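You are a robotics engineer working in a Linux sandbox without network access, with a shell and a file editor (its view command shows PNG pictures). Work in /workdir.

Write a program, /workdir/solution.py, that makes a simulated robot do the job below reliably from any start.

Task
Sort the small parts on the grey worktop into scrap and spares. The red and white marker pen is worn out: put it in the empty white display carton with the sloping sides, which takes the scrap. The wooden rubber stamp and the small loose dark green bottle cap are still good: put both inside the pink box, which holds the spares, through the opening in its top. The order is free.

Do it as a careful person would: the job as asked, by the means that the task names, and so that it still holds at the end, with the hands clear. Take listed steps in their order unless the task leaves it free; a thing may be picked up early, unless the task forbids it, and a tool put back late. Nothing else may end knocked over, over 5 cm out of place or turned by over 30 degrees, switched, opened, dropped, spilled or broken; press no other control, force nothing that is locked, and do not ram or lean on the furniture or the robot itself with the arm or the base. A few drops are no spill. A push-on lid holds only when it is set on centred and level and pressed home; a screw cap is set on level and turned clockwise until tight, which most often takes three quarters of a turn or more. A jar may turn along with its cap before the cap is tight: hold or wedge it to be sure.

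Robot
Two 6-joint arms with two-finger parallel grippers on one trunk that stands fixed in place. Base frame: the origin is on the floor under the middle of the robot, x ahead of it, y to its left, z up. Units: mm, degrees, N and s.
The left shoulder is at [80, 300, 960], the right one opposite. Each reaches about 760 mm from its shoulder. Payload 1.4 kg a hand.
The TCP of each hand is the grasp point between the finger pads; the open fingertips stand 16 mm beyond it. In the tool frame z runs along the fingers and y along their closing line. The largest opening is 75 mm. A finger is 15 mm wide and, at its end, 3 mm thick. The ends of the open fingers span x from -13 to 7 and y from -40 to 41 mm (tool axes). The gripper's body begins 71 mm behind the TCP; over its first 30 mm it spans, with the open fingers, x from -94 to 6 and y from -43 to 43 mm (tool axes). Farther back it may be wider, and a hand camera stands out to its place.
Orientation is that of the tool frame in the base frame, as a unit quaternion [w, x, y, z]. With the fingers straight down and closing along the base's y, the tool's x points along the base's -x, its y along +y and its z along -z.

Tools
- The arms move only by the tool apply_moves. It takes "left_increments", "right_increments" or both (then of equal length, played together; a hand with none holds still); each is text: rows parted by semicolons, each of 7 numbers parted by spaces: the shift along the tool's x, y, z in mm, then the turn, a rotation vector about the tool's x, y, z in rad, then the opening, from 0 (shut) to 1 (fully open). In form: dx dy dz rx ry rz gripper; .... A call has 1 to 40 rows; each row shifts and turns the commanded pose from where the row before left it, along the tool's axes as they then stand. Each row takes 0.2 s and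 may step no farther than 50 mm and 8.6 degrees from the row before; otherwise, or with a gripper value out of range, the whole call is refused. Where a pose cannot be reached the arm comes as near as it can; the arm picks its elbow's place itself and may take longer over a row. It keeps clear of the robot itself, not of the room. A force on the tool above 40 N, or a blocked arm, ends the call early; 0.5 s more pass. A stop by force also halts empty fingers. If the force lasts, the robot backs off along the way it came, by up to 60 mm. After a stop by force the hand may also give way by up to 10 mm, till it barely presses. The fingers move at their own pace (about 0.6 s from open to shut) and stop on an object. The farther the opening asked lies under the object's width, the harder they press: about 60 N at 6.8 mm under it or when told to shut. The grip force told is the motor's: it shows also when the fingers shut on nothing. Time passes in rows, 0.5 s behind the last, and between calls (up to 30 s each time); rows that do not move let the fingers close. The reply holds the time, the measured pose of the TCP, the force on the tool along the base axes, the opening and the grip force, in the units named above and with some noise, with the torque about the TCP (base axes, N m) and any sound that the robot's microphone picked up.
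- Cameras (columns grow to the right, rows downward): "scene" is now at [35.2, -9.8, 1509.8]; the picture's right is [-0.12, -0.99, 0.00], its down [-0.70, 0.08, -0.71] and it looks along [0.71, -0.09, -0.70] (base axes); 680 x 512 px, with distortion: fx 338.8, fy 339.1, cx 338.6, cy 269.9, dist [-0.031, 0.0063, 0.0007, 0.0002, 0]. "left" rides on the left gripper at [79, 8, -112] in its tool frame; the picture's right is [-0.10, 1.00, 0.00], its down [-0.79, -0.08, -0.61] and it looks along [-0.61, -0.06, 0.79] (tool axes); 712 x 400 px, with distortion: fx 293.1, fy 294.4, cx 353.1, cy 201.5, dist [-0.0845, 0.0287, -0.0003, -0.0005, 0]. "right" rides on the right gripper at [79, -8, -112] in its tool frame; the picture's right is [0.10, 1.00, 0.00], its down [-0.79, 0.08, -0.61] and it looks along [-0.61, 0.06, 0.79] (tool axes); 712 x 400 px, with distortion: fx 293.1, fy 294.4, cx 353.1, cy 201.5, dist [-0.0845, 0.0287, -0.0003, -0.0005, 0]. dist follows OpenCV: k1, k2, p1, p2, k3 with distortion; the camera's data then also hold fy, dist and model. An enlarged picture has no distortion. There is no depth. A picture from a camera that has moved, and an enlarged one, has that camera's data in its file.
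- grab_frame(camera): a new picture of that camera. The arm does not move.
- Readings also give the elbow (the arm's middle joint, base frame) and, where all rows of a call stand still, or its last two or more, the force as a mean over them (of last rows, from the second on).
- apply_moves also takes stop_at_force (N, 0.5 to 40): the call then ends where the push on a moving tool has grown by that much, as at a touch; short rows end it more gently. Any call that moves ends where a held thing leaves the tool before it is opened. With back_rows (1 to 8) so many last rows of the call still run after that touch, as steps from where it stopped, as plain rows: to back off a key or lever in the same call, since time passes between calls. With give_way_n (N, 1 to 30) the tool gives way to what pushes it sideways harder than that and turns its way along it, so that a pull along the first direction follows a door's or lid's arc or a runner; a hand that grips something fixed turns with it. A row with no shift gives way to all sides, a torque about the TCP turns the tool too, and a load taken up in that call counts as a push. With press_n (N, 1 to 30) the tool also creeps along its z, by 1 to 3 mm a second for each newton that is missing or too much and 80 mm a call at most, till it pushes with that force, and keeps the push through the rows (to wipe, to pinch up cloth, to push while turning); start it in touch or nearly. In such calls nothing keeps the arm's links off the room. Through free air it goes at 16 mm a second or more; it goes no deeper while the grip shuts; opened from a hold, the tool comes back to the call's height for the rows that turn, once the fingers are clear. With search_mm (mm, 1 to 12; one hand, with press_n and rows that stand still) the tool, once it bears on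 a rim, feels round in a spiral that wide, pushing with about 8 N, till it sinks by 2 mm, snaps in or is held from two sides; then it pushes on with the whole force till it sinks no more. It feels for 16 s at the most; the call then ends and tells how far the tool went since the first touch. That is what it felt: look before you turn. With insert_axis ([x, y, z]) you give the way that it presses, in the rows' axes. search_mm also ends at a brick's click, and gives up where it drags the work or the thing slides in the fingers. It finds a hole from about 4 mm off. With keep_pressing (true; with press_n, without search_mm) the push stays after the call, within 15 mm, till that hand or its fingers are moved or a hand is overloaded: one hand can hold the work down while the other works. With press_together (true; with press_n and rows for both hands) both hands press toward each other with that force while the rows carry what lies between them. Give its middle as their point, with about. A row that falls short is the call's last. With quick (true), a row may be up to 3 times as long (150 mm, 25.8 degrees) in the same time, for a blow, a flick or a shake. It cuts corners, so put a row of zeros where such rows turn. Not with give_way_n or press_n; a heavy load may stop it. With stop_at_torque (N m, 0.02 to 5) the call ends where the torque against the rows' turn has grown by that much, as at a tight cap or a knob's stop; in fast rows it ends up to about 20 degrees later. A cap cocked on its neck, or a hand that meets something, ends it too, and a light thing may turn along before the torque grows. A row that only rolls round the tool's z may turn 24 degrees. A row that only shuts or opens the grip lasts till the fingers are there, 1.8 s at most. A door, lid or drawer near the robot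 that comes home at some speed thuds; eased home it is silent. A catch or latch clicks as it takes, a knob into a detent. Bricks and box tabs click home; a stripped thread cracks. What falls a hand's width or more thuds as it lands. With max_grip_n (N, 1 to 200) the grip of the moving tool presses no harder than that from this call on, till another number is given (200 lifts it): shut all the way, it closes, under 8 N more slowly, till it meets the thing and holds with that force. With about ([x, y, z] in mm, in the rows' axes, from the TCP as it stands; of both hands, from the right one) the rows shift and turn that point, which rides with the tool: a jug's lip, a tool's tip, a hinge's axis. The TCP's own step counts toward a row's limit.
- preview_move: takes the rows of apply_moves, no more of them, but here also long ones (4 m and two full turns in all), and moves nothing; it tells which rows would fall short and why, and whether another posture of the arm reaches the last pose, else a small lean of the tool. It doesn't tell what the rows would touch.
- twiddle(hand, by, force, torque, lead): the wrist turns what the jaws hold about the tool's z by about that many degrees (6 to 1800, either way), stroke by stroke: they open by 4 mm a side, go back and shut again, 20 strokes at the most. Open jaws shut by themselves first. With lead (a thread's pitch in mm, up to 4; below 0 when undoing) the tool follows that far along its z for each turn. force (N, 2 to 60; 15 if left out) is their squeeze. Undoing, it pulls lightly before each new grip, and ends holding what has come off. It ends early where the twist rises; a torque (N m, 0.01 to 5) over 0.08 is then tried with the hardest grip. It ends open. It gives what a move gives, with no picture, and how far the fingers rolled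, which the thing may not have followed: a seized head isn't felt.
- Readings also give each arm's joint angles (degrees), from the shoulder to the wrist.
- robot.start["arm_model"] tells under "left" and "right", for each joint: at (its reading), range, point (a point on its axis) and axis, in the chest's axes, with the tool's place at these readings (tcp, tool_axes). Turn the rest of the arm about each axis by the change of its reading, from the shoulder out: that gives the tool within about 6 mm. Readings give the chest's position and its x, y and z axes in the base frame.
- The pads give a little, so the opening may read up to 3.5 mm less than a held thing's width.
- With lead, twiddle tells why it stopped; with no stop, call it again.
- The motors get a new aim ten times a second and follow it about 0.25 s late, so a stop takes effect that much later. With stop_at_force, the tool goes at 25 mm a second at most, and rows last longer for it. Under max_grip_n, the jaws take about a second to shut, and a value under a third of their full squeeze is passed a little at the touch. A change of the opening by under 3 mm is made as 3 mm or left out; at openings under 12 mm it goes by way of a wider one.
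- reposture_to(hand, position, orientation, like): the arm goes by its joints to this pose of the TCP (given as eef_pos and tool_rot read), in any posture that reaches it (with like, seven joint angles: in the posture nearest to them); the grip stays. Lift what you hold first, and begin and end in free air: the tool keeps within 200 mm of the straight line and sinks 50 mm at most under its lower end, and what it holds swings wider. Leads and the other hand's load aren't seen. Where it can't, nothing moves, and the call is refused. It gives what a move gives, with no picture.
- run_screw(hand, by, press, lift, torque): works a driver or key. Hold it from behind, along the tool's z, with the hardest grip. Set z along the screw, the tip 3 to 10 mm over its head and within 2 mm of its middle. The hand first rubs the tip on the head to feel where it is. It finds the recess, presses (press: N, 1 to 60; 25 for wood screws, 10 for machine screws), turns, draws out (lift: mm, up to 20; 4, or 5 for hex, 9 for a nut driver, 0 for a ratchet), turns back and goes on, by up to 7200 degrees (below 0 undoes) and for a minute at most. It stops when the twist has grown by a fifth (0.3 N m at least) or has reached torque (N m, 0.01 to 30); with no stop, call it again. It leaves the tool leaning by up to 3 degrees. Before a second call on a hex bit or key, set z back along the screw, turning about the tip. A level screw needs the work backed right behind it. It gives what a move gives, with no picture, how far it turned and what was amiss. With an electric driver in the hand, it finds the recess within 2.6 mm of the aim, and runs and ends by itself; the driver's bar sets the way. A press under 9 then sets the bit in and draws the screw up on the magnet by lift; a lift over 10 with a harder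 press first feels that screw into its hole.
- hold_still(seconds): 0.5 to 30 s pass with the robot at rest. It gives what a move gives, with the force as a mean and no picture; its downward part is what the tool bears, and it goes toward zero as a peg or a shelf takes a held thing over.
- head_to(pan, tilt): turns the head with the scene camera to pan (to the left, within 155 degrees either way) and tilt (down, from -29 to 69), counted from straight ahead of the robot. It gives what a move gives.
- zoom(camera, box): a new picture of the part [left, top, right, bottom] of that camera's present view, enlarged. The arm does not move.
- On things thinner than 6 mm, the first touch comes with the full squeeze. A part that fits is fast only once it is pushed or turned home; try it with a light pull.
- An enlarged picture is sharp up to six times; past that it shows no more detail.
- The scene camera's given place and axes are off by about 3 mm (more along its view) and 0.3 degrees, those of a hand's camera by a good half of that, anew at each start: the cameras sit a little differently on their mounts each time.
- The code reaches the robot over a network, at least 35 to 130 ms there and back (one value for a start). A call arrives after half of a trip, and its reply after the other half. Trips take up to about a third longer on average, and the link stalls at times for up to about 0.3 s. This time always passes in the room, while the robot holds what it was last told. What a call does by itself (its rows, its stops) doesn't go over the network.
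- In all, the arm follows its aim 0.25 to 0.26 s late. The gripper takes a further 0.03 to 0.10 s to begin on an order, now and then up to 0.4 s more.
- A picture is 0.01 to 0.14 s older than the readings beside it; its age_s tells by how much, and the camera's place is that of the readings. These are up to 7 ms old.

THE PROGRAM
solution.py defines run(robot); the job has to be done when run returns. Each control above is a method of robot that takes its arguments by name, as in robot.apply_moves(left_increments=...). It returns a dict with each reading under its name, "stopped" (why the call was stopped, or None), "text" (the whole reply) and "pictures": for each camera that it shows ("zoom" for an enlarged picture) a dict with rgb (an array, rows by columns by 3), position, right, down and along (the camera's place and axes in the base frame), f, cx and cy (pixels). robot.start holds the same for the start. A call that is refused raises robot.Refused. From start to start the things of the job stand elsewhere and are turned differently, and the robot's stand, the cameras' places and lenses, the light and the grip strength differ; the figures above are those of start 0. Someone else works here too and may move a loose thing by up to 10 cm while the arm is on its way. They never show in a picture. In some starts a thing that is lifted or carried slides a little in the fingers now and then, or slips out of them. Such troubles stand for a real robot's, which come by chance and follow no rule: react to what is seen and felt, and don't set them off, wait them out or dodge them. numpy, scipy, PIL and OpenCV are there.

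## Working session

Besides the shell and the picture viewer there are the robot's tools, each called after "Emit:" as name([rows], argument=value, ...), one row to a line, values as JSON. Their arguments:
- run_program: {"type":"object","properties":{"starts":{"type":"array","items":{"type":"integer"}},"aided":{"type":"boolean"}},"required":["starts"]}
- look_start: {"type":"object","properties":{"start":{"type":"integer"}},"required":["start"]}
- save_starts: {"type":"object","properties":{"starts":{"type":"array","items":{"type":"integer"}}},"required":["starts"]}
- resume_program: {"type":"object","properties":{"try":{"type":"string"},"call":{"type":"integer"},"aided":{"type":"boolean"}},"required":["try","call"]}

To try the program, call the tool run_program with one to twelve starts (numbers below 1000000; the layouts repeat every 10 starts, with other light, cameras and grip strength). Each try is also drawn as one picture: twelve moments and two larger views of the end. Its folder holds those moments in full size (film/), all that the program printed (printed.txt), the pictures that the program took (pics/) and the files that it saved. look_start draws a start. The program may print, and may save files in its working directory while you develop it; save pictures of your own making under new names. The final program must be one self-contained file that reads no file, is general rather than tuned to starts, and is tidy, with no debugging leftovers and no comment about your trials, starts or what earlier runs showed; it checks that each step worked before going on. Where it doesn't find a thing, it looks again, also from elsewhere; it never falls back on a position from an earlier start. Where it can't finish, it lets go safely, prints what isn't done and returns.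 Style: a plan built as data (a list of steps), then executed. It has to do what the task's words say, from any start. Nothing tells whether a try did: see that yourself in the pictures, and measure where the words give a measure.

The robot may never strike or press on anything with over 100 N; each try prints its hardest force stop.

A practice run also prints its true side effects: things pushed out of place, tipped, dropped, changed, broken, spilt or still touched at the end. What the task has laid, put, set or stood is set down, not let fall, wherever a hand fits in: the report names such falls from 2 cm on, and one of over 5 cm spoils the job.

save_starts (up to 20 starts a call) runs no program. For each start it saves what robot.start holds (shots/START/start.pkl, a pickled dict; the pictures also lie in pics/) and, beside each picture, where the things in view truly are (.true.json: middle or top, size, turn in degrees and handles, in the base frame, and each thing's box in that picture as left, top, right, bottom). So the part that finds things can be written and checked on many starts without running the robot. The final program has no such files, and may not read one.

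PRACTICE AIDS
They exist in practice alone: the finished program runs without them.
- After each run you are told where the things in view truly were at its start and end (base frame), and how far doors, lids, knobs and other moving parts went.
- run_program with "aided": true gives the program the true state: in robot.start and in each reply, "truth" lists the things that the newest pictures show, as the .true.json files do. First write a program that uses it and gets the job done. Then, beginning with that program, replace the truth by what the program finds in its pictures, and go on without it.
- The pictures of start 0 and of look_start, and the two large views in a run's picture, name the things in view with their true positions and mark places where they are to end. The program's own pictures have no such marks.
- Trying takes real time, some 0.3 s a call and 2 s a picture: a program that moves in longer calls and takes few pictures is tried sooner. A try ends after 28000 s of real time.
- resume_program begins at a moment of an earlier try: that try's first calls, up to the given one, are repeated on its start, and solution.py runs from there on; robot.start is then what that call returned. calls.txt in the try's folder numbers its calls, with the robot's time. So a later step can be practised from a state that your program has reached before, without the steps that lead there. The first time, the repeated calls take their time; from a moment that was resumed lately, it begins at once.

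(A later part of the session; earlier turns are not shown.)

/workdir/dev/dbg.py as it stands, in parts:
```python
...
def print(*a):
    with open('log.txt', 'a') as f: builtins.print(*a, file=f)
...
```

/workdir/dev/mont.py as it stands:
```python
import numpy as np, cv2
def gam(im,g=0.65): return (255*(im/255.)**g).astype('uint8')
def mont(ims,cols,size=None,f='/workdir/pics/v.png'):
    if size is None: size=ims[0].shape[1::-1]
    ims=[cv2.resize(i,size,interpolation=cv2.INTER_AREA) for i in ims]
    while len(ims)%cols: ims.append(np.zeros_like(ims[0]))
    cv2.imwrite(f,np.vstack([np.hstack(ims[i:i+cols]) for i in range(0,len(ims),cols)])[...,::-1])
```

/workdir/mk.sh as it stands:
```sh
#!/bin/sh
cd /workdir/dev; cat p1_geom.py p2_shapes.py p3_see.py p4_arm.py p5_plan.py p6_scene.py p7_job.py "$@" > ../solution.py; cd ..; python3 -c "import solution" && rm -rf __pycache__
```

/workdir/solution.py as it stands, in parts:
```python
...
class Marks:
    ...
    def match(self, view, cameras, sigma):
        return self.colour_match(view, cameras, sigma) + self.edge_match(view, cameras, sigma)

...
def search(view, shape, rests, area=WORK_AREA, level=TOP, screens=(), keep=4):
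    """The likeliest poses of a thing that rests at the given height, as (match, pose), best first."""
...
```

Emit:
run_program(starts=[32,34,35,36,37,38,39,30])

```text
start 32: the program ran to its end; ended at 237 s after 133 calls; force stops 0; side effects: none; picture: runs/010_start32/film.png
truly, at the start (base frame, mm): rubber stamp middle [516.0, 201.0, 909.0], turned -93.0 degrees; pink sweets box middle [627.0, 32.0, 897.0], turned -93.0 degrees; marker pen middle [461.0, -3.0, 879.0], turned 1.0 degrees; display carton middle [580.0, -184.0, 917.0], turned -175.0 degrees; lid middle [450.0, -242.0, 884.0], turned -90.0 degrees; sponge middle [445.0, 605.0, 956.0]; spray bottle middle [530.0, 510.0, 1075.0], turned 10.0 degrees; spray bottle trigger middle [494.0, 504.0, 1165.0], turned to -0.0 degrees (shut 0.0, open 20.0); microfibre cloth middle [611.0, -562.0, 873.0], its own corners [[434.0, -404.0, 873.0], [455.0, -727.0, 874.0], [777.0, -713.0, 873.0], [757.0, -391.0, 875.0]], 100% lying open; cleaning cupboard drawer middle [587.0, -561.0, 740.0], slid to 0.0 (shut 0.0, open 445.0); top side unit drawer middle [587.0, -10.0, 744.0], slid to 0.0 (shut 0.0, open 445.0)
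truly, at the end (base frame, mm): rubber stamp middle [641.0, 7.0, 913.0], turned -171.0 degrees; pink sweets box middle [627.0, 32.0, 897.0], turned -93.0 degrees; marker pen middle [589.0, -176.0, 882.0], turned -59.0 degrees; display carton middle [576.0, -187.0, 917.0], turned -174.0 degrees; lid middle [585.0, 11.0, 886.0], turned -86.0 degrees; sponge middle [445.0, 605.0, 956.0]; spray bottle trigger middle [494.0, 504.0, 1165.0], turned to -0.0 degrees (shut 0.0, open 20.0); spray bottle middle [530.0, 510.0, 1075.0], turned 10.0 degrees; microfibre cloth middle [611.0, -562.0, 873.0], its own corners [[434.0, -404.0, 873.0], [455.0, -727.0, 874.0], [777.0, -713.0, 873.0], [757.0, -391.0, 875.0]], 100% lying open
truly, parts that move: spray bottle trigger turns from 0 (shut) to 20 (open) degrees: -0 at the start, -0 to -0 on the way, -0 at the end; cleaning cupboard drawer slides from 0 (shut) to 445 (open) mm: 0 at the start, 0 to 0 on the way, 0 at the end; top side unit drawer slides from 0 (shut) to 445 (open) mm: 0 at the start, 0 to 0 on the way, 0 at the end; barcode scanner trigger turns from 0 (shut) to 12 (open) degrees: -0 at the start, -0 to -0 on the way, -0 at the end; second side unit drawer slides from 0 (shut) to 445 (open) mm: 0 at the start, 0 to 0 on the way, 0 at the end; third side unit drawer slides from 0 (shut) to 445 (open) mm: 0 at the start, 0 to 0 on the way, 0 at the end

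start 34: the program ran to its end; ended at 224 s after 120 calls; force stops 0; side effects: none; picture: runs/010_start34/film.png
truly, at the start (base frame, mm): rubber stamp middle [444.0, -61.0, 909.0], turned 166.0 degrees; pink sweets box middle [577.0, 36.0, 897.0], turned 167.0 degrees; marker pen middle [473.0, -193.0, 879.0], turned -12.0 degrees; display carton middle [655.0, -176.0, 917.0], turned 158.0 degrees; lid middle [500.0, -273.0, 884.0], turned -90.0 degrees; spray bottle middle [580.0, 510.0, 1075.0], turned 10.0 degrees; microfibre cloth middle [661.0, -562.0, 873.0], its own corners [[484.0, -404.0, 873.0], [505.0, -727.0, 874.0], [827.0, -713.0, 873.0], [807.0, -391.0, 875.0]], 100% lying open; spray bottle trigger middle [544.0, 504.0, 1165.0], turned to -0.0 degrees (shut 0.0, open 20.0); cleaning cupboard drawer middle [637.0, -561.0, 740.0], slid to 0.0 (shut 0.0, open 445.0); shampoo bottle middle [692.0, 533.0, 1030.0], turned -14.0 degrees; top side unit drawer middle [637.0, -10.0, 744.0], slid to 0.0 (shut 0.0, open 445.0); ink pad middle [850.0, -253.0, 878.0], turned -90.0 degrees
truly, at the end (base frame, mm): rubber stamp middle [559.0, 59.0, 913.0], turned -112.0 degrees; pink sweets box middle [577.0, 35.0, 897.0], turned 168.0 degrees; marker pen middle [672.0, -165.0, 881.0], turned 31.0 degrees; display carton middle [655.0, -176.0, 917.0], turned 158.0 degrees; lid middle [553.0, 7.0, 886.0], turned 170.0 degrees; sponge middle [495.0, 605.0, 956.0]; spray bottle trigger middle [544.0, 504.0, 1165.0], turned to -0.0 degrees (shut 0.0, open 20.0); spray bottle middle [580.0, 510.0, 1075.0], turned 10.0 degrees
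truly, parts that move: spray bottle trigger turns from 0 (shut) to 20 (open) degrees: -0 at the start, -0 to -0 on the way, -0 at the end; cleaning cupboard drawer slides from 0 (shut) to 445 (open) mm: 0 at the start, 0 to 0 on the way, 0 at the end; top side unit drawer slides from 0 (shut) to 445 (open) mm: 0 at the start, 0 to 0 on the way, 0 at the end; barcode scanner trigger turns from 0 (shut) to 12 (open) degrees: -0 at the start, -0 to -0 on the way, -0 at the end; second side unit drawer slides from 0 (shut) to 445 (open) mm: 0 at the start, 0 to 0 on the way, 0 at the end; third side unit drawer slides from 0 (shut) to 445 (open) mm: 0 at the start, 0 to 0 on the way, 0 at the end

start 35: the program ran to its end; ended at 250 s after 135 calls; force stops 0; side effects: none; picture: runs/010_start35/film.png
truly, at the start (base frame, mm): rubber stamp middle [527.0, 287.0, 909.0], turned -82.0 degrees; pink sweets box middle [655.0, 232.0, 897.0], turned -12.0 degrees; marker pen middle [451.0, 39.0, 879.0], turned 119.0 degrees; display carton middle [653.0, 38.0, 917.0], turned -72.0 degrees; lid middle [500.0, -70.0, 884.0], turned -90.0 degrees; sponge middle [495.0, 655.0, 956.0]; microfibre cloth middle [661.0, -512.0, 873.0], its own corners [[484.0, -354.0, 873.0], [505.0, -677.0, 874.0], [827.0, -663.0, 873.0], [807.0, -341.0, 875.0]], 100% lying open; cleaning cupboard drawer middle [637.0, -511.0, 740.0], slid to 0.0 (shut 0.0, open 445.0); spray bottle middle [580.0, 560.0, 1075.0], turned 10.0 degrees; spray bottle trigger middle [544.0, 554.0, 1165.0], turned to -0.0 degrees (shut 0.0, open 20.0); top side unit drawer middle [637.0, 40.0, 744.0], slid to 0.0 (shut 0.0, open 445.0)
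truly, at the end (base frame, mm): rubber stamp middle [679.0, 245.0, 913.0], turned -102.0 degrees; pink sweets box middle [655.0, 232.0, 897.0], turned -12.0 degrees; marker pen middle [654.0, 18.0, 881.0], turned -142.0 degrees; display carton middle [653.0, 38.0, 917.0], turned -72.0 degrees; lid middle [677.0, 196.0, 888.0], turned -60.0 degrees; sponge middle [495.0, 655.0, 956.0]; spray bottle trigger middle [544.0, 554.0, 1165.0], turned to -0.0 degrees (shut 0.0, open 20.0); spray bottle middle [580.0, 560.0, 1075.0], turned 10.0 degrees
truly, parts that move: cleaning cupboard drawer slides from 0 (shut) to 445 (open) mm: 0 at the start, 0 to 0 on the way, 0 at the end; spray bottle trigger turns from 0 (shut) to 20 (open) degrees: -0 at the start, -0 to -0 on the way, -0 at the end; top side unit drawer slides from 0 (shut) to 445 (open) mm: 0 at the start, 0 to 0 on the way, 0 at the end; second side unit drawer slides from 0 (shut) to 445 (open) mm: 0 at the start, 0 to 0 on the way, 0 at the end; barcode scanner trigger turns from 0 (shut) to 12 (open) degrees: -0 at the start, -0 to -0 on the way, -0 at the end; third side unit drawer slides from 0 (shut) to 445 (open) mm: 0 at the start, 0 to 0 on the way, 0 at the end

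start 36: the program ran to its end; ended at 213 s after 123 calls; force stops 0; side effects: none; picture: runs/010_start36/film.png
truly, at the start (base frame, mm): rubber stamp middle [453.0, 268.0, 909.0], turned -70.0 degrees; pink sweets box middle [605.0, 269.0, 897.0], turned 105.0 degrees; marker pen middle [541.0, 59.0, 879.0], turned -75.0 degrees; display carton middle [660.0, 13.0, 917.0], turned 0.0 degrees; lid middle [500.0, -67.0, 884.0], turned -90.0 degrees; microfibre cloth middle [661.0, -512.0, 873.0], its own corners [[484.0, -354.0, 873.0], [505.0, -677.0, 874.0], [827.0, -663.0, 873.0], [807.0, -341.0, 875.0]], 100% lying open; cleaning cupboard drawer middle [637.0, -511.0, 740.0], slid to 0.0 (shut 0.0, open 445.0); spray bottle middle [580.0, 560.0, 1075.0], turned 10.0 degrees; sponge middle [495.0, 655.0, 956.0]; top side unit drawer middle [637.0, 40.0, 744.0], slid to 0.0 (shut 0.0, open 445.0); spray bottle trigger middle [544.0, 554.0, 1165.0], turned to -0.0 degrees (shut 0.0, open 20.0)
truly, at the end (base frame, mm): rubber stamp middle [612.0, 295.0, 913.0], turned -153.0 degrees; pink sweets box middle [602.0, 269.0, 897.0], turned 106.0 degrees; marker pen middle [663.0, -17.0, 881.0], turned -54.0 degrees; display carton middle [660.0, 13.0, 917.0], turned 0.0 degrees; lid middle [570.0, 278.0, 888.0], turned -147.0 degrees; sponge middle [495.0, 655.0, 956.0]; spray bottle trigger middle [544.0, 554.0, 1165.0], turned to -0.0 degrees (shut 0.0, open 20.0); spray bottle middle [580.0, 560.0, 1075.0], turned 10.0 degrees
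truly, parts that move: cleaning cupboard drawer slides from 0 (shut) to 445 (open) mm: 0 at the start, 0 to 0 on the way, 0 at the end; top side unit drawer slides from 0 (shut) to 445 (open) mm: 0 at the start, 0 to 0 on the way, 0 at the end; spray bottle trigger turns from 0 (shut) to 20 (open) degrees: -0 at the start, -0 to -0 on the way, -0 at the end; barcode scanner trigger turns from 0 (shut) to 12 (open) degrees: -0 at the start, -0 to -0 on the way, -0 at the end; second side unit drawer slides from 0 (shut) to 445 (open) mm: 0 at the start, 0 to 0 on the way, 0 at the end; third side unit drawer slides from 0 (shut) to 445 (open) mm: 0 at the start, 0 to 0 on the way, 0 at the end

start 37: the program ran to its end; ended at 248 s after 123 calls; force stops 0; side effects: none; picture: runs/010_start37/film.png
truly, at the start (base frame, mm): rubber stamp middle [511.0, 265.0, 909.0], turned -63.0 degrees; pink sweets box middle [581.0, 102.0, 897.0], turned 126.0 degrees; marker pen middle [451.0, 171.0, 879.0], turned 98.0 degrees; display carton middle [645.0, -123.0, 917.0], turned 75.0 degrees; lid middle [500.0, -126.0, 884.0], turned -90.0 degrees; sponge middle [495.0, 605.0, 956.0]; spray bottle middle [580.0, 510.0, 1075.0], turned 10.0 degrees; spray bottle trigger middle [544.0, 504.0, 1165.0], turned to -0.0 degrees (shut 0.0, open 20.0); microfibre cloth middle [661.0, -562.0, 873.0], its own corners [[484.0, -404.0, 873.0], [505.0, -727.0, 874.0], [827.0, -713.0, 873.0], [807.0, -391.0, 875.0]], 100% lying open; cleaning cupboard drawer middle [637.0, -561.0, 740.0], slid to 0.0 (shut 0.0, open 445.0); top side unit drawer middle [637.0, -10.0, 744.0], slid to 0.0 (shut 0.0, open 445.0)
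truly, at the end (base frame, mm): rubber stamp middle [554.0, 106.0, 913.0], turned -134.0 degrees; pink sweets box middle [581.0, 102.0, 897.0], turned 127.0 degrees; marker pen middle [671.0, -104.0, 882.0], turned 6.0 degrees; display carton middle [645.0, -123.0, 917.0], turned 75.0 degrees; lid middle [593.0, 137.0, 888.0], turned -93.0 degrees; sponge middle [495.0, 605.0, 956.0]; spray bottle trigger middle [544.0, 504.0, 1165.0], turned to -0.0 degrees (shut 0.0, open 20.0); spray bottle middle [580.0, 510.0, 1075.0], turned 10.0 degrees
truly, parts that move: spray bottle trigger turns from 0 (shut) to 20 (open) degrees: -0 at the start, -0 to -0 on the way, -0 at the end; cleaning cupboard drawer slides from 0 (shut) to 445 (open) mm: 0 at the start, 0 to 0 on the way, 0 at the end; top side unit drawer slides from 0 (shut) to 445 (open) mm: 0 at the start, 0 to 0 on the way, 0 at the end; barcode scanner trigger turns from 0 (shut) to 12 (open) degrees: -0 at the start, -0 to -0 on the way, -0 at the end; second side unit drawer slides from 0 (shut) to 445 (open) mm: 0 at the start, 0 to 0 on the way, 0 at the end

start 38: the program ran to its end; ended at 223 s after 125 calls; force stops 0; side effects: none; picture: runs/010_start38/film.png
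truly, at the start (base frame, mm): rubber stamp middle [449.0, 132.0, 909.0], turned -104.0 degrees; pink sweets box middle [585.0, 85.0, 897.0], turned 36.0 degrees; marker pen middle [457.0, -25.0, 879.0], turned -95.0 degrees; display carton middle [599.0, -169.0, 917.0], turned -4.0 degrees; lid middle [450.0, -228.0, 884.0], turned -90.0 degrees; spray bottle middle [530.0, 560.0, 1075.0], turned 10.0 degrees; top side unit drawer middle [587.0, 40.0, 744.0], slid to 0.0 (shut 0.0, open 445.0); microfibre cloth middle [611.0, -512.0, 873.0], its own corners [[434.0, -354.0, 873.0], [455.0, -677.0, 874.0], [777.0, -663.0, 873.0], [757.0, -341.0, 875.0]], 100% lying open; cleaning cupboard drawer middle [587.0, -511.0, 740.0], slid to 0.0 (shut 0.0, open 445.0); spray bottle trigger middle [494.0, 554.0, 1165.0], turned to -0.0 degrees (shut 0.0, open 20.0); barcode scanner trigger middle [747.0, 136.0, 995.0], turned to -0.0 degrees (shut 0.0, open 12.0); shampoo bottle middle [696.0, 549.0, 1030.0], turned -91.0 degrees; barcode scanner middle [780.0, 142.0, 966.0], turned -80.0 degrees; second side unit drawer middle [587.0, 40.0, 609.0], slid to 0.0 (shut 0.0, open 445.0)
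truly, at the end (base frame, mm): rubber stamp middle [611.0, 85.0, 913.0], turned -53.0 degrees; pink sweets box middle [585.0, 85.0, 897.0], turned 36.0 degrees; marker pen middle [597.0, -191.0, 882.0], turned -130.0 degrees; display carton middle [599.0, -169.0, 917.0], turned -4.0 degrees; lid middle [581.0, 135.0, 886.0], turned 36.0 degrees; sponge middle [445.0, 655.0, 956.0]; spray bottle trigger middle [494.0, 554.0, 1165.0], turned to -0.0 degrees (shut 0.0, open 20.0); spray bottle middle [530.0, 560.0, 1075.0], turned 10.0 degrees; microfibre cloth middle [611.0, -512.0, 873.0], its own corners [[434.0, -354.0, 873.0], [455.0, -677.0, 874.0], [777.0, -663.0, 873.0], [757.0, -341.0, 875.0]], 100% lying open
truly, parts that move: top side unit drawer slides from 0 (shut) to 445 (open) mm: 0 at the start, 0 to 0 on the way, 0 at the end; cleaning cupboard drawer slides from 0 (shut) to 445 (open) mm: 0 at the start, 0 to 0 on the way, 0 at the end; spray bottle trigger turns from 0 (shut) to 20 (open) degrees: -0 at the start, -0 to -0 on the way, -0 at the end; barcode scanner trigger turns from 0 (shut) to 12 (open) degrees: -0 at the start, -0 to -0 on the way, -0 at the end; second side unit drawer slides from 0 (shut) to 445 (open) mm: 0 at the start, 0 to 0 on the way, 0 at the end; third side unit drawer slides from 0 (shut) to 445 (open) mm: 0 at the start, 0 to 0 on the way, 0 at the end

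start 39: the program ran to its end; ended at 211 s after 118 calls; force stops 0; side effects: none; picture: runs/010_start39/film.png
truly, at the start (base frame, mm): rubber stamp middle [406.0, 147.0, 909.0], turned 153.0 degrees; pink sweets box middle [589.0, 156.0, 897.0], turned -32.0 degrees; marker pen middle [482.0, -30.0, 879.0], turned 87.0 degrees; display carton middle [608.0, -202.0, 917.0], turned 69.0 degrees; lid middle [450.0, -223.0, 884.0], turned -90.0 degrees; sponge middle [445.0, 605.0, 956.0]; spray bottle middle [530.0, 510.0, 1075.0], turned 10.0 degrees; microfibre cloth middle [611.0, -562.0, 873.0], its own corners [[434.0, -404.0, 873.0], [455.0, -727.0, 874.0], [777.0, -713.0, 873.0], [757.0, -391.0, 875.0]], 100% lying open; cleaning cupboard drawer middle [587.0, -561.0, 740.0], slid to 0.0 (shut 0.0, open 445.0); top side unit drawer middle [587.0, -10.0, 744.0], slid to 0.0 (shut 0.0, open 445.0); shampoo bottle middle [697.0, 480.0, 1030.0], turned -100.0 degrees
truly, at the end (base frame, mm): rubber stamp middle [593.0, 128.0, 913.0], turned -133.0 degrees; pink sweets box middle [589.0, 156.0, 897.0], turned -32.0 degrees; marker pen middle [604.0, -190.0, 882.0], turned -3.0 degrees; display carton middle [608.0, -202.0, 917.0], turned 69.0 degrees; lid middle [619.0, 177.0, 888.0], turned -82.0 degrees; sponge middle [445.0, 605.0, 956.0]; spray bottle trigger middle [494.0, 504.0, 1165.0], turned to -0.0 degrees (shut 0.0, open 20.0); spray bottle middle [530.0, 510.0, 1075.0], turned 10.0 degrees; microfibre cloth middle [611.0, -562.0, 873.0], its own corners [[434.0, -404.0, 873.0], [455.0, -727.0, 874.0], [777.0, -713.0, 873.0], [757.0, -391.0, 875.0]], 100% lying open
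truly, parts that move: cleaning cupboard drawer slides from 0 (shut) to 445 (open) mm: 0 at the start, 0 to 0 on the way, 0 at the end; top side unit drawer slides from 0 (shut) to 445 (open) mm: 0 at the start, 0 to 0 on the way, 0 at the end; spray bottle trigger turns from 0 (shut) to 20 (open) degrees: -0 at the start, -0 to -0 on the way, -0 at the end; barcode scanner trigger turns from 0 (shut) to 12 (open) degrees: -0 at the start, -0 to -0 on the way, -0 at the end; second side unit drawer slides from 0 (shut) to 445 (open) mm: 0 at the start, 0 to 0 on the way, 0 at the end; third side unit drawer slides from 0 (shut) to 445 (open) mm: 0 at the start, 0 to 0 on the way, 0 at the end

start 30: the program ran to its end; ended at 215 s after 120 calls; force stops 0; side effects: none; picture: runs/010_start30/film.png
truly, at the start (base frame, mm): rubber stamp middle [438.0, 158.0, 909.0], turned -127.0 degrees; pink sweets box middle [608.0, 73.0, 897.0], turned 104.0 degrees; marker pen middle [433.0, -86.0, 879.0], turned -148.0 degrees; display carton middle [616.0, -218.0, 917.0], turned -83.0 degrees; lid middle [450.0, -226.0, 884.0], turned -90.0 degrees; sponge middle [445.0, 605.0, 956.0]; spray bottle middle [530.0, 510.0, 1075.0], turned 10.0 degrees; spray bottle trigger middle [494.0, 504.0, 1165.0], turned to -0.0 degrees (shut 0.0, open 20.0); microfibre cloth middle [611.0, -562.0, 873.0], its own corners [[434.0, -404.0, 873.0], [455.0, -727.0, 874.0], [777.0, -713.0, 873.0], [757.0, -391.0, 875.0]], 100% lying open; cleaning cupboard drawer middle [587.0, -561.0, 740.0], slid to 0.0 (shut 0.0, open 445.0); top side unit drawer middle [587.0, -10.0, 744.0], slid to 0.0 (shut 0.0, open 445.0)
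truly, at the end (base frame, mm): rubber stamp middle [614.0, 99.0, 913.0], turned -154.0 degrees; pink sweets box middle [608.0, 73.0, 897.0], turned 104.0 degrees; marker pen middle [613.0, -219.0, 882.0], turned -173.0 degrees; display carton middle [616.0, -218.0, 917.0], turned -83.0 degrees; lid middle [564.0, 86.0, 886.0], turned -76.0 degrees; sponge middle [445.0, 605.0, 956.0]; spray bottle trigger middle [494.0, 504.0, 1165.0], turned to -0.0 degrees (shut 0.0, open 20.0); spray bottle middle [530.0, 510.0, 1075.0], turned 10.0 degrees
truly, parts that move: spray bottle trigger turns from 0 (shut) to 20 (open) degrees: -0 at the start, -0 to -0 on the way, -0 at the end; cleaning cupboard drawer slides from 0 (shut) to 445 (open) mm: 0 at the start, 0 to 0 on the way, 0 at the end; top side unit drawer slides from 0 (shut) to 445 (open) mm: 0 at the start, 0 to 0 on the way, 0 at the end; second side unit drawer slides from 0 (shut) to 445 (open) mm: 0 at the start, 0 to 0 on the way, 0 at the end; barcode scanner trigger turns from 0 (shut) to 12 (open) degrees: -0 at the start, -0 to -0 on the way, -0 at the end
```

```bash
cd /workdir; cp solution.py dev/good1.py
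cat > dev/s.py <<'E'
import sys,re,glob
for d in sorted(sum((glob.glob(f'/workdir/runs/{a}*') for a in sys.argv[1:]),[])):
    out=[]
    for l in open(d+'/log.txt'):
        l=l.rstrip()
        if l.startswith('STEP'): p=l.split(); out.append('\n   %s %s%s c%s:'%(p[4],p[5][0],'>None' if 'None' in l else '',p[-1]))
        elif l.startswith('  look'):
            m=re.match(r'  look (\d+) \w+ (None|\w+ \w+) (\w+)',l); t=m[2].split()[-1][:3]
            s=re.search(t+r' ([\d.]+)/(\d+) c(\S+)',l); ld=re.search(r'load ([\d.]+)/(\d+) \[(.*)\]',l)
            if m[3]=='False' or (s and float(s[1])<0.6): out.append('L%s%s(%s)'%(m[1],'FAIL' if m[3]=='False' else '',s[0] if s else ''))
            if ld and (float(ld[1])<0.7 or max(abs(float(v)) for v in ld[3].split())>4): out.append('L%s[%s]'%(m[1],re.sub(' +',' ',ld[0])))
        elif l.startswith('  creep'):
            v=[float(x) for x in re.search(r'miss \[(.*?)\]',l)[1].split()]
            if max(map(abs,v))>2: out.append('miss%s'%v[:3])
        elif l.startswith('  took'): out.append('w'+l.split()[4])
        elif l.startswith('  release'): out.append('low'+l.split()[2])
        elif l.startswith('  survey'):
            q=[(x.split()[0],x.split()[-1]) for x in l[9:l.index('missing')].split('|') if x.strip()]
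            out+=['%s=%s'%e for e in q if 0.9<float(e[1])<(1.4 if e[0]=='carton' else 1.62)]
            if '[]' not in l: out.append(l[l.index('missing'):])
        else: out.append('<<'+l.strip()[:150]+'>>')
    print(d.split('/')[-1],' '.join(out))
E
python3 dev/s.py 010
```

```text
010_start30 
   pen r c1.0: w15.6 low3.8 
   stamp l c2.2: w30.0 miss[0.5, -0.1, 2.6] L13(box 0.55/156 c0.86) low2.6 
   cap l c13.6: w23.0 low20.7
010_start32 
   pen r c6.0: miss[-2.1, -1.5, -3.8] w15.9 miss[1.2, 0.4, 4.1] low3.6 
   stamp l c4.5: w29.9 low4.1 
   cap r c17.5: w22.9 low20.2
010_start34 
   stamp l c2.7: w30.0 L6[load 0.66/151 [-0.1 -0.2 -0.1 -1.1 4.1 1.2]] L7[load 0.66/151 [-0.1 -0.2 -0.1 -1.1 4.1 1.2]] low4.9 box=1.57 
   pen r c15.0: w19.0 low10.2 box=1.56 carton=1.37 
   cap r c14.7: w23.0 low17.2 box=1.55 carton=1.37
010_start35 
   pen l c7.4: w15.9 low15.7 
   stamp l c2.0: w29.9 low3.8 
   cap l c12.8: w22.9 low16.0 cap=1.32
010_start36 
   pen l c27.7: miss[0.3, 0.5, 3.0] w16.8 low11.2 
   stamp l c3.5: w30.0 low3.2 
   cap l c11.0: w22.8 low17.1
010_start37 
   pen l>None c30.7: L2FAIL(pen 0.32/165 c-0.23) <<the marker pen is not where it was>> 
   pen r c33.5: w15.8 L8(car 0.58/59 c0.83) L8[load 0.12/59 [ 2.6 -0.1 1.2 0.5 23.7 0.6]] L9[load 0.12/59 [ 2.6 -0.1 1.2 0.5 23.7 0.6]] low13.0 
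   stamp l c2.5: w30.2 low4.3 
   cap l c10.0: miss[-0.0, 0.4, -3.0] w23.0 low16.6 cap=1.22
010_start38 
   pen r c5.8: w15.7 low3.7 
   stamp l c2.3: w30.1 low3.9 
   cap l c17.6: w23.2 low18.8
010_start39 
   pen r c6.6: L2(pen 0.57/172 c0.71) L3(pen 0.53/181 c0.61) w15.6 L4(car 0.56/189 c0.43) low13.3 
   stamp l c2.9: w30.1 low5.3 
   cap l c11.5: w23.0 L19[load 1.00/48 [-0.4 1.6 0.4 -0.9 5.3 0.5]] L20[load 1.00/48 [-0.4 1.6 0.4 -0.9 5.3 0.5]] low15.9 cap=1.48
```

```bash
cd /workdir; grep -n -v creep runs/010_start37/log.txt | head -20 | cut -c1-250; python3 - <<'E'
import sys,cv2; sys.path.insert(0,'/workdir/dev')
from mont import *
mont([cv2.imread(f'runs/010_start{s}/look{k:02d}.jpg')[...,::-1] for s,k in [(37,2),(37,6),(37,8),(37,9),(39,2),(39,4)]],2)
E
```

```text
1:  survey box [579. 102.] 126 1.91 | carton [ 644. -124.] 75 1.60 | stamp [510. 267.] 117 1.94 | cap [ 496. -126.] 0 1.95 | pen [447. 172.] 98 1.90 missing []
2:STEP call 10 marker pen left None cost 30.7
3:  look 1 left marker pen True [441.2 201.2 952.3] tilt 25 az -81 yz 0 step [-4.4  3.9  2.7 -0.5  0.6  2.3] box 0.67/135 c0.96 car 0.88/43 c0.51 sta 0.84/69 c0.94 cap 0.93/96 c0.60 pen 0.91/181 c0.96 
4:  look 2 left marker pen False [446.6 174.2 921.6] tilt 25 az -80 yz 0 step [-0.5  1.   0.6  0.   0.  -0.1] box 0.78/139 c0.87 car 0.67/9 c0.20 sta 0.66/32 c0.99 cap 0.85/96 c0.70 pen 0.32/165 c-0.23 
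5:the marker pen is not where it was
6:  survey box [579. 102.] 126 1.90 | carton [ 644. -124.] 75 1.56 | stamp [510. 267.] 117 1.95 | cap [ 496. -126.] 1 1.95 | pen [471. 122.] 97 1.84 missing []
7:STEP call 22 marker pen right white carton cost 33.5
8:  look 3 right marker pen True [ 510.1  -96.9 1016.1] tilt 51 az 93 yz -6 step [ 0.8  1.3 -5.4 -0.1 -0.5  1.7] box 0.91/182 c0.77 car 0.58/31 c0.06 sta 0.88/88 c0.40 pen 0.84/176 c0.92 
9:  look 4 right marker pen True [477.8  77.  953.8] tilt 48 az 97 yz 0 step [ 0.2 -3.  -2.2 -1.6 -0.3 -0.3] box 0.83/146 c0.92 sta 1.00/19 c0.13 pen 0.85/161 c0.94 
11:  look 5 right marker pen True [475.9  81.4 901.3] tilt 50 az 98 yz 0 step [-0.2  0.3  0.7  0.2  0.5  0.1] box 0.94/53 c0.45 pen 0.80/164 c0.79 
13:  look 6 right marker pen True [477.5  79.6 887.4] tilt 50 az 97 yz 0 step [ 0.8 -1.7  0.1  0.7  0.1 -0.1] box 0.96/47 c0.37 pen 0.89/150 c0.80 
14:  took call 37 width 15.8 grip [-43.3   0.    7.4] tilt 50 az 0 yz 0
15:  look 7 right white carton True [ 521.9  -96.  1005.2] tilt 33 az 9 yz 11 step [-4.7  3.4 -1.3 -2.6  1.1  0.7] box 0.93/138 c0.95 car 0.92/168 c0.68 load 1.00/49 [-0.6  0.7 -0.1 -0.7  1.1 -0.3]
16:  look 8 right white carton True [ 621.9 -106.4  937.9] tilt 39 az 2 yz 0 step [-1.5 -2.2  3.4 -0.7  1.1  0.2] box 0.83/88 c0.51 car 0.58/59 c0.83 load 0.12/59 [ 2.6 -0.1  1.2  0.5 23.7  0.6]
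18:  look 9 right white carton True [ 628.7 -104.2  928.4] tilt 42 az 2 yz 0 step [-0.3  0.8 -1.9  0.2 -0.3 -0.1] box 0.90/76 c0.48 car 0.67/44 c0.89 load 0.12/59 [ 2.6 -0.1  1.2  0.5 23.7  0.6]
20:  release: lowest 13.0 [ 628.7 -105.   914.1] tilt 42 az 2 yz 0
21:  survey box [579. 103.] 126 1.91 | carton [ 643. -124.] 75 1.58 | stamp [510. 267.] 117 1.95 | cap [ 496. -126.] 1 1.95 | pen [ 668. -103.] 5 1.70 missing []
22:STEP call 55 rubber stamp left pink box cost 2.5
23:  look 10 left rubber stamp True [452.8 239.3 961.2] tilt 39 az 23 yz -1 step [ 1.6 -2.   0.2 -1.2 -0.1 -0.6] box 0.77/196 c0.81 sta 0.92/191 c0.90 
24:  look 11 left rubber stamp True [506.1 260.9 971.4] tilt 40 az 25 yz 0 step [ 0.1 -2.2 -0.4 -0.1 -0.  -0.4] box 0.79/111 c0.96 sta 0.88/144 c0.97 
```

View /workdir/pics/v.png

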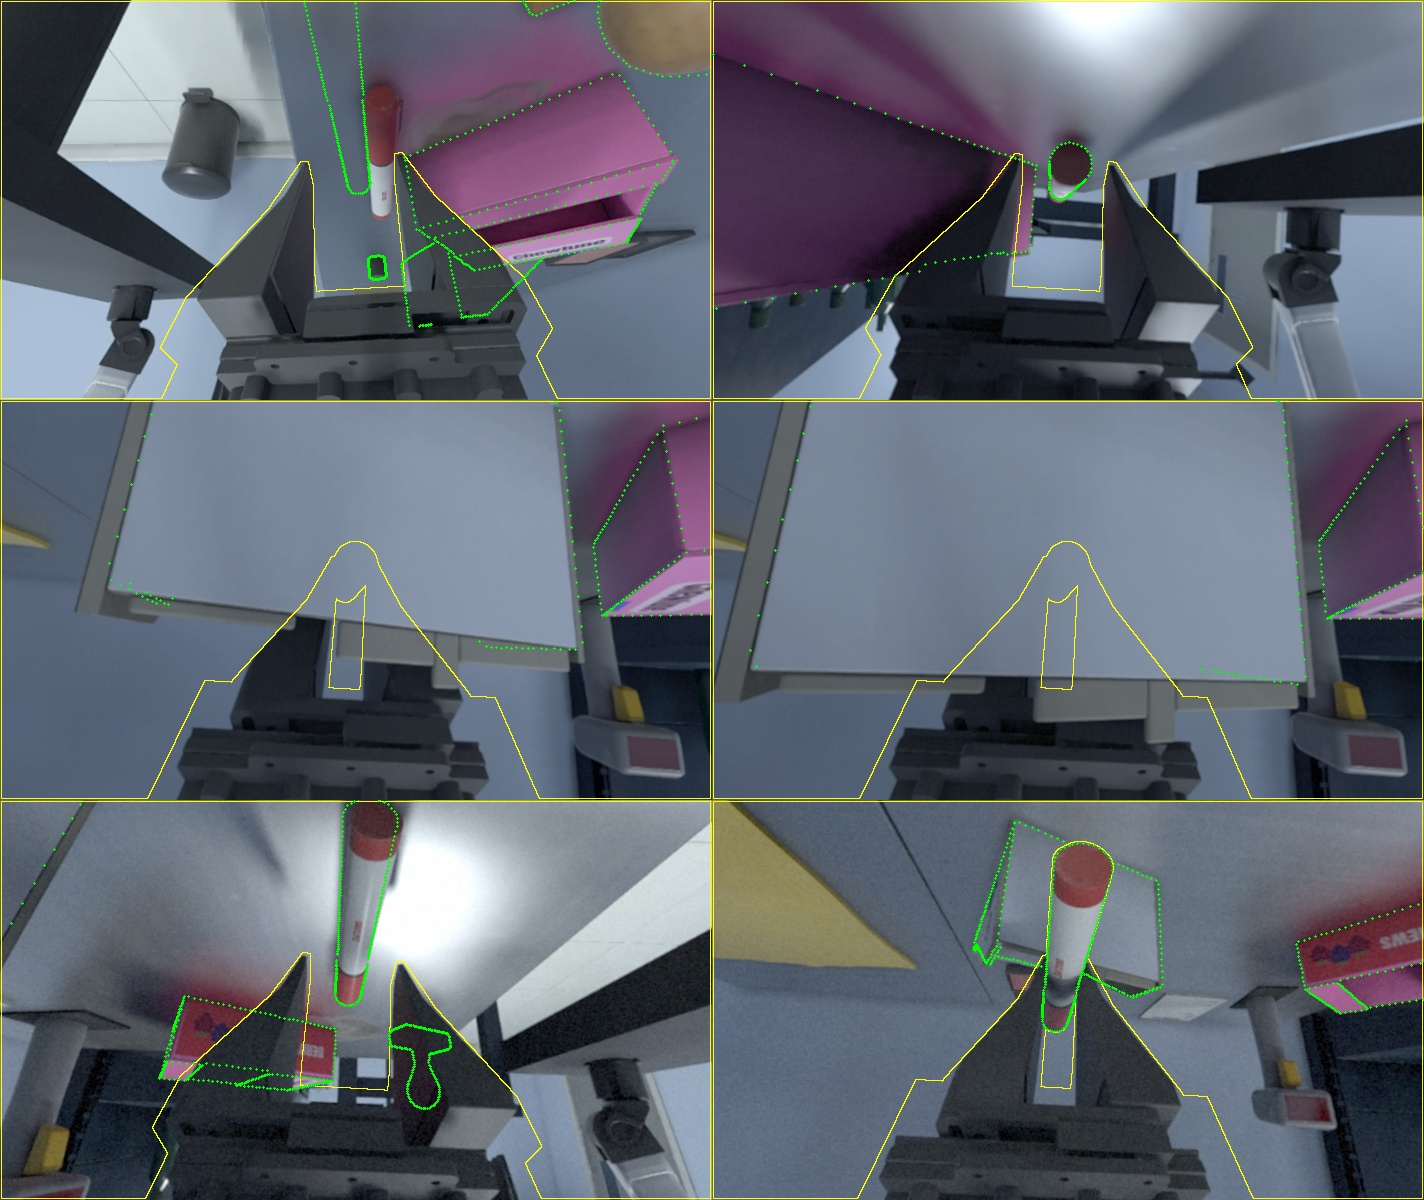

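```bash
cd /workdir; head -16 runs/010_start32/log.txt | cut -c1-250; echo; sed -n '/STEP call.*stamp/,$p' runs/010_start36/log.txt | grep -v 'look .* rubber\|look .* bottle' | cut -c1-230; python3 - <<'E'
import sys,cv2; sys.path.insert(0,'/workdir/dev')
from mont import *
mont([cv2.imread(f'runs/010_start{s}/look{k:02d}.jpg')[...,::-1] for s,k in [(32,4),(32,6),(32,7),(36,13)]],2)
E
```

```text
  survey box [625.  29.] -93 1.88 | carton [ 580. -188.] -174 1.67 | stamp [513. 197.] 87 1.95 | cap [ 448. -246.] 1 1.96 | pen [457.  -6.] 1 1.78 missing []
STEP call 10 marker pen right white carton cost 6.0
  look 1 right marker pen True [413.8  -7.8 940.7] tilt 21 az 0 yz -1 step [-1.3  0.2 -1.5 -1.1 -1.9  1.7] box 0.97/63 c0.47 car 0.80/225 c0.72 sta 0.93/190 c0.92 pen 0.93/190 c0.79 
  look 2 right marker pen True [451.4  -3.5 919.1] tilt 24 az 2 yz 0 step [-1.8  1.5  0.2  0.1 -0.   0.2] box 0.91/60 c0.60 car 0.84/226 c0.69 sta 0.91/187 c0.91 pen 0.89/174 c0.85 
  creep miss [-2.1 -1.5 -3.8 -0.4  0.6  0. ] lag [ 3.5  1.3  2.5  0.6 -0.5 -0.2] F [-1.9, -1.3, -1.8]
  look 3 right marker pen True [458.4  -4.9 906.9] tilt 25 az 1 yz 0 step [-0.  -0.4  0.1 -0.   0.1 -0. ] box 0.87/36 c0.53 car 0.78/206 c0.63 sta 0.91/186 c0.91 pen 0.90/166 c0.81 
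  creep miss [ 1.   0.4  0.5 -0.2 -0.   0.3] lag [ 0.6 -0.4 -6.2 -0.4  0.5 -0.1] F [1.0, 0.7, 1.1]
  look 4 right marker pen True [455.1  -7.1 889.3] tilt 24 az 1 yz 0 step [ 0.4 -0.7  0.7 -0.   0.2 -0. ] box 1.00/11 c0.31 car 0.75/176 c0.64 sta 0.92/184 c0.88 pen 0.86/183 c0.74 
  took call 27 width 15.9 grip [-2.7  0.   7.3] tilt 24 az 0 yz 0
  look 5 right white carton True [ 572.8 -152.7  918.9] tilt 29 az -35 yz 15 step [ 0.2  4.   0.6 -0.4 -1.2  0.9] box 0.13/23 c0.00 car 0.79/205 c0.58 cap 0.92/96 c0.79 load 0.98/97 [ 0.   1.7 -1.3 -0.3  0.5  0.6]
  look 6 right white carton True [ 584.9 -180.5  987.3] tilt 30 az -24 yz 19 step [ 0.5 -3.5  0.3  0.9  0.3 -0.2] car 0.96/163 c0.66 cap 0.90/46 c0.83 load 0.98/97 [ 0.1  0.1 -0.3 -0.3 -1.9 -0.7]
  creep miss [ 0.3  0.6  0.3  0.1 -0.1  0.2] lag [ 2.5 -1.9 -5.1 -0.5 -0.1 -0.3] F [-5.1, -2.0, -1.6]
  look 7 right white carton True [ 586.7 -173.7  909.8] tilt 29 az -33 yz 14 step [ 0.2  0.7  0.3 -0.2  0.7 -0.3] car 0.84/190 c0.63 cap 1.00/20 c0.26 load 0.98/97 [ 0.1  0.1 -0.3 -0.3 -1.9 -0.7]
  creep miss [ 1.2  0.4  4.1  0.1 -0.2 -0.1] lag [ 0.8 -1.6 -3.7 -0.2  0.4 -0.4] F [-3.5, -0.7, -0.1]
  release: lowest 3.6 [ 586.3 -173.1  891.5] tilt 29 az -31 yz 15
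  survey box [625.  29.] -93 1.88 | carton [ 575. -191.] -174 1.63 | stamp [513. 197.] 87 1.96 | cap [ 448. -246.] 2 1.95 | pen [ 587. -179.] -59 1.86 missing []

STEP call 48 rubber stamp left pink box cost 3.5
  creep miss [-0.5  0.6 -0.1  0.2  0.   0.1] lag [-1.6  0.7 -4.8  0.6  0.6 -0.1] F [-0.4, -0.2, 1.5]
  creep miss [ 0.7 -0.9  0.  -0.2  0.1  0.2] lag [-1.2 -0.2 -5.   0.6  0.6 -0. ] F [0.0, 0.2, 0.5]
  took call 61 width 30.0 grip [-2.   2.4 60.8] tilt 40 az -49 yz 0
  look 12 left pink box True [ 511.8  356.9 1006.4] tilt 42 az -25 yz 0 step [ 1.2 -0.7  6.5 -0.2 -3.5 -0.3] box 0.78/160 c0.82 car 0.88/163 c0.30 cap 0.97/96 c0.78 load 0.86/156 [-0.1  2.1 -1.1 -0.4  0.8  0.4]
  look 13 left pink box True [ 614.4  303.1 1004.5] tilt 39 az -23 yz 0 step [ 0.7  1.2 -1.5  0.1 -0.1  0.2] box 0.95/97 c0.97 car 0.78/176 c0.19 load 0.76/158 [-0.8  0.2 -2.2 -1.5  2.8 -0.8]
  creep miss [-0.4  1.   0.   0.  -0.  -0.3] lag [ 2.6  0.2 -2.5  0.1 -0.1 -0.1] F [-3.9, 0.2, -0.4]
  look 14 left pink box True [615.9 299.  951.8] tilt 36 az -21 yz 1 step [ 0.2  0.  -0.5  0.   0.2 -0. ] box 0.83/149 c0.99 car 0.84/142 c0.26 load 0.76/158 [-0.8  0.2 -2.2 -1.5  2.8 -0.8]
  creep miss [-0.6 -0.8  0.7  0.  -0.2 -0.1] lag [ 0.3 -0.5  7.8  0.2 -1.2 -0.1] F [7.0, -0.3, 0.4]
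  release: lowest 3.2 [615.1 300.3 937.2] tilt 36 az -21 yz 1
  survey box [607. 274.] 104 1.67 | carton [663.  16.] -0 1.74 | stamp [616. 299.] 26 1.80 | cap [501. -64.] -7 1.96 | pen [666. -13.] -53 1.95 missing []
STEP call 84 bottle cap left pink box cost 11.0
  creep miss [ 1.2  1.1  0.6  0.2 -0.1  0.3] lag [ -0.7   0.3 -10.1   0.6   0.5  -0. ] F [-1.2, 0.8, 1.6]
  creep miss [-1.4  1.4 -1.2  0.3  0.3 -0.1] lag [-1.   1.1 -6.6  0.4  0.4  0.2] F [1.7, -1.7, 1.7]
  took call 101 width 22.8 grip [-2.6  1.5 21. ] tilt 40 az -30 yz 0
  look 19 left pink box True [567.4 321.9 963.9] tilt 36 az -54 yz 10 step [ 1.8  0.5  4.  -0.6 -1.5  0.4] box 0.87/147 c1.00 sta 0.80/49 c0.77 load 0.91/45 [ 0.5  1.8  0.3 -0.7 -0.4  0.3]
  look 20 left pink box True [574.6 291.7 955.7] tilt 34 az -67 yz 10 step [-0.2  2.7  1.1  0.9 -0.3  1.1] box 0.67/118 c1.00 car 0.91/113 c-0.07 sta 0.89/75 c0.83 load 0.98/45 [ 0.5  0.4 -0.9 -0.   1.  -0. ]
  creep miss [ 0.1  0.3 -0.2  0.1  0.1 -0. ] lag [-0.3 -1.2  5.4 -0.  -0.8 -0.3] F [5.8, 0.1, 0.1]
  look 21 left pink box True [573.7 283.2 925.6] tilt 35 az -67 yz 10 step [-0.2 -1.4  0.1 -0.1  0.2 -0.2] box 0.67/113 c0.95 car 0.81/77 c0.18 sta 0.78/68 c0.82 load 0.98/45 [ 0.5  0.4 -0.9 -0.   1.  -0. ]
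  creep miss [ 0.   0.4  0.3  0.1 -0.1 -0. ] lag [-1.3  1.5 -6.8  0.3  0.6  0.4] F [1.6, 0.6, 2.6]
  release: lowest 17.1 [572.9 284.5 910.7] tilt 34 az -66 yz 10
  survey box [604. 274.] 106 1.67 | carton [663.  16.] -0 1.74 | stamp [614. 299.] 27 1.65 | cap [572. 283.] -49 1.73 | pen [666. -13.] -54 1.95 missing []
```

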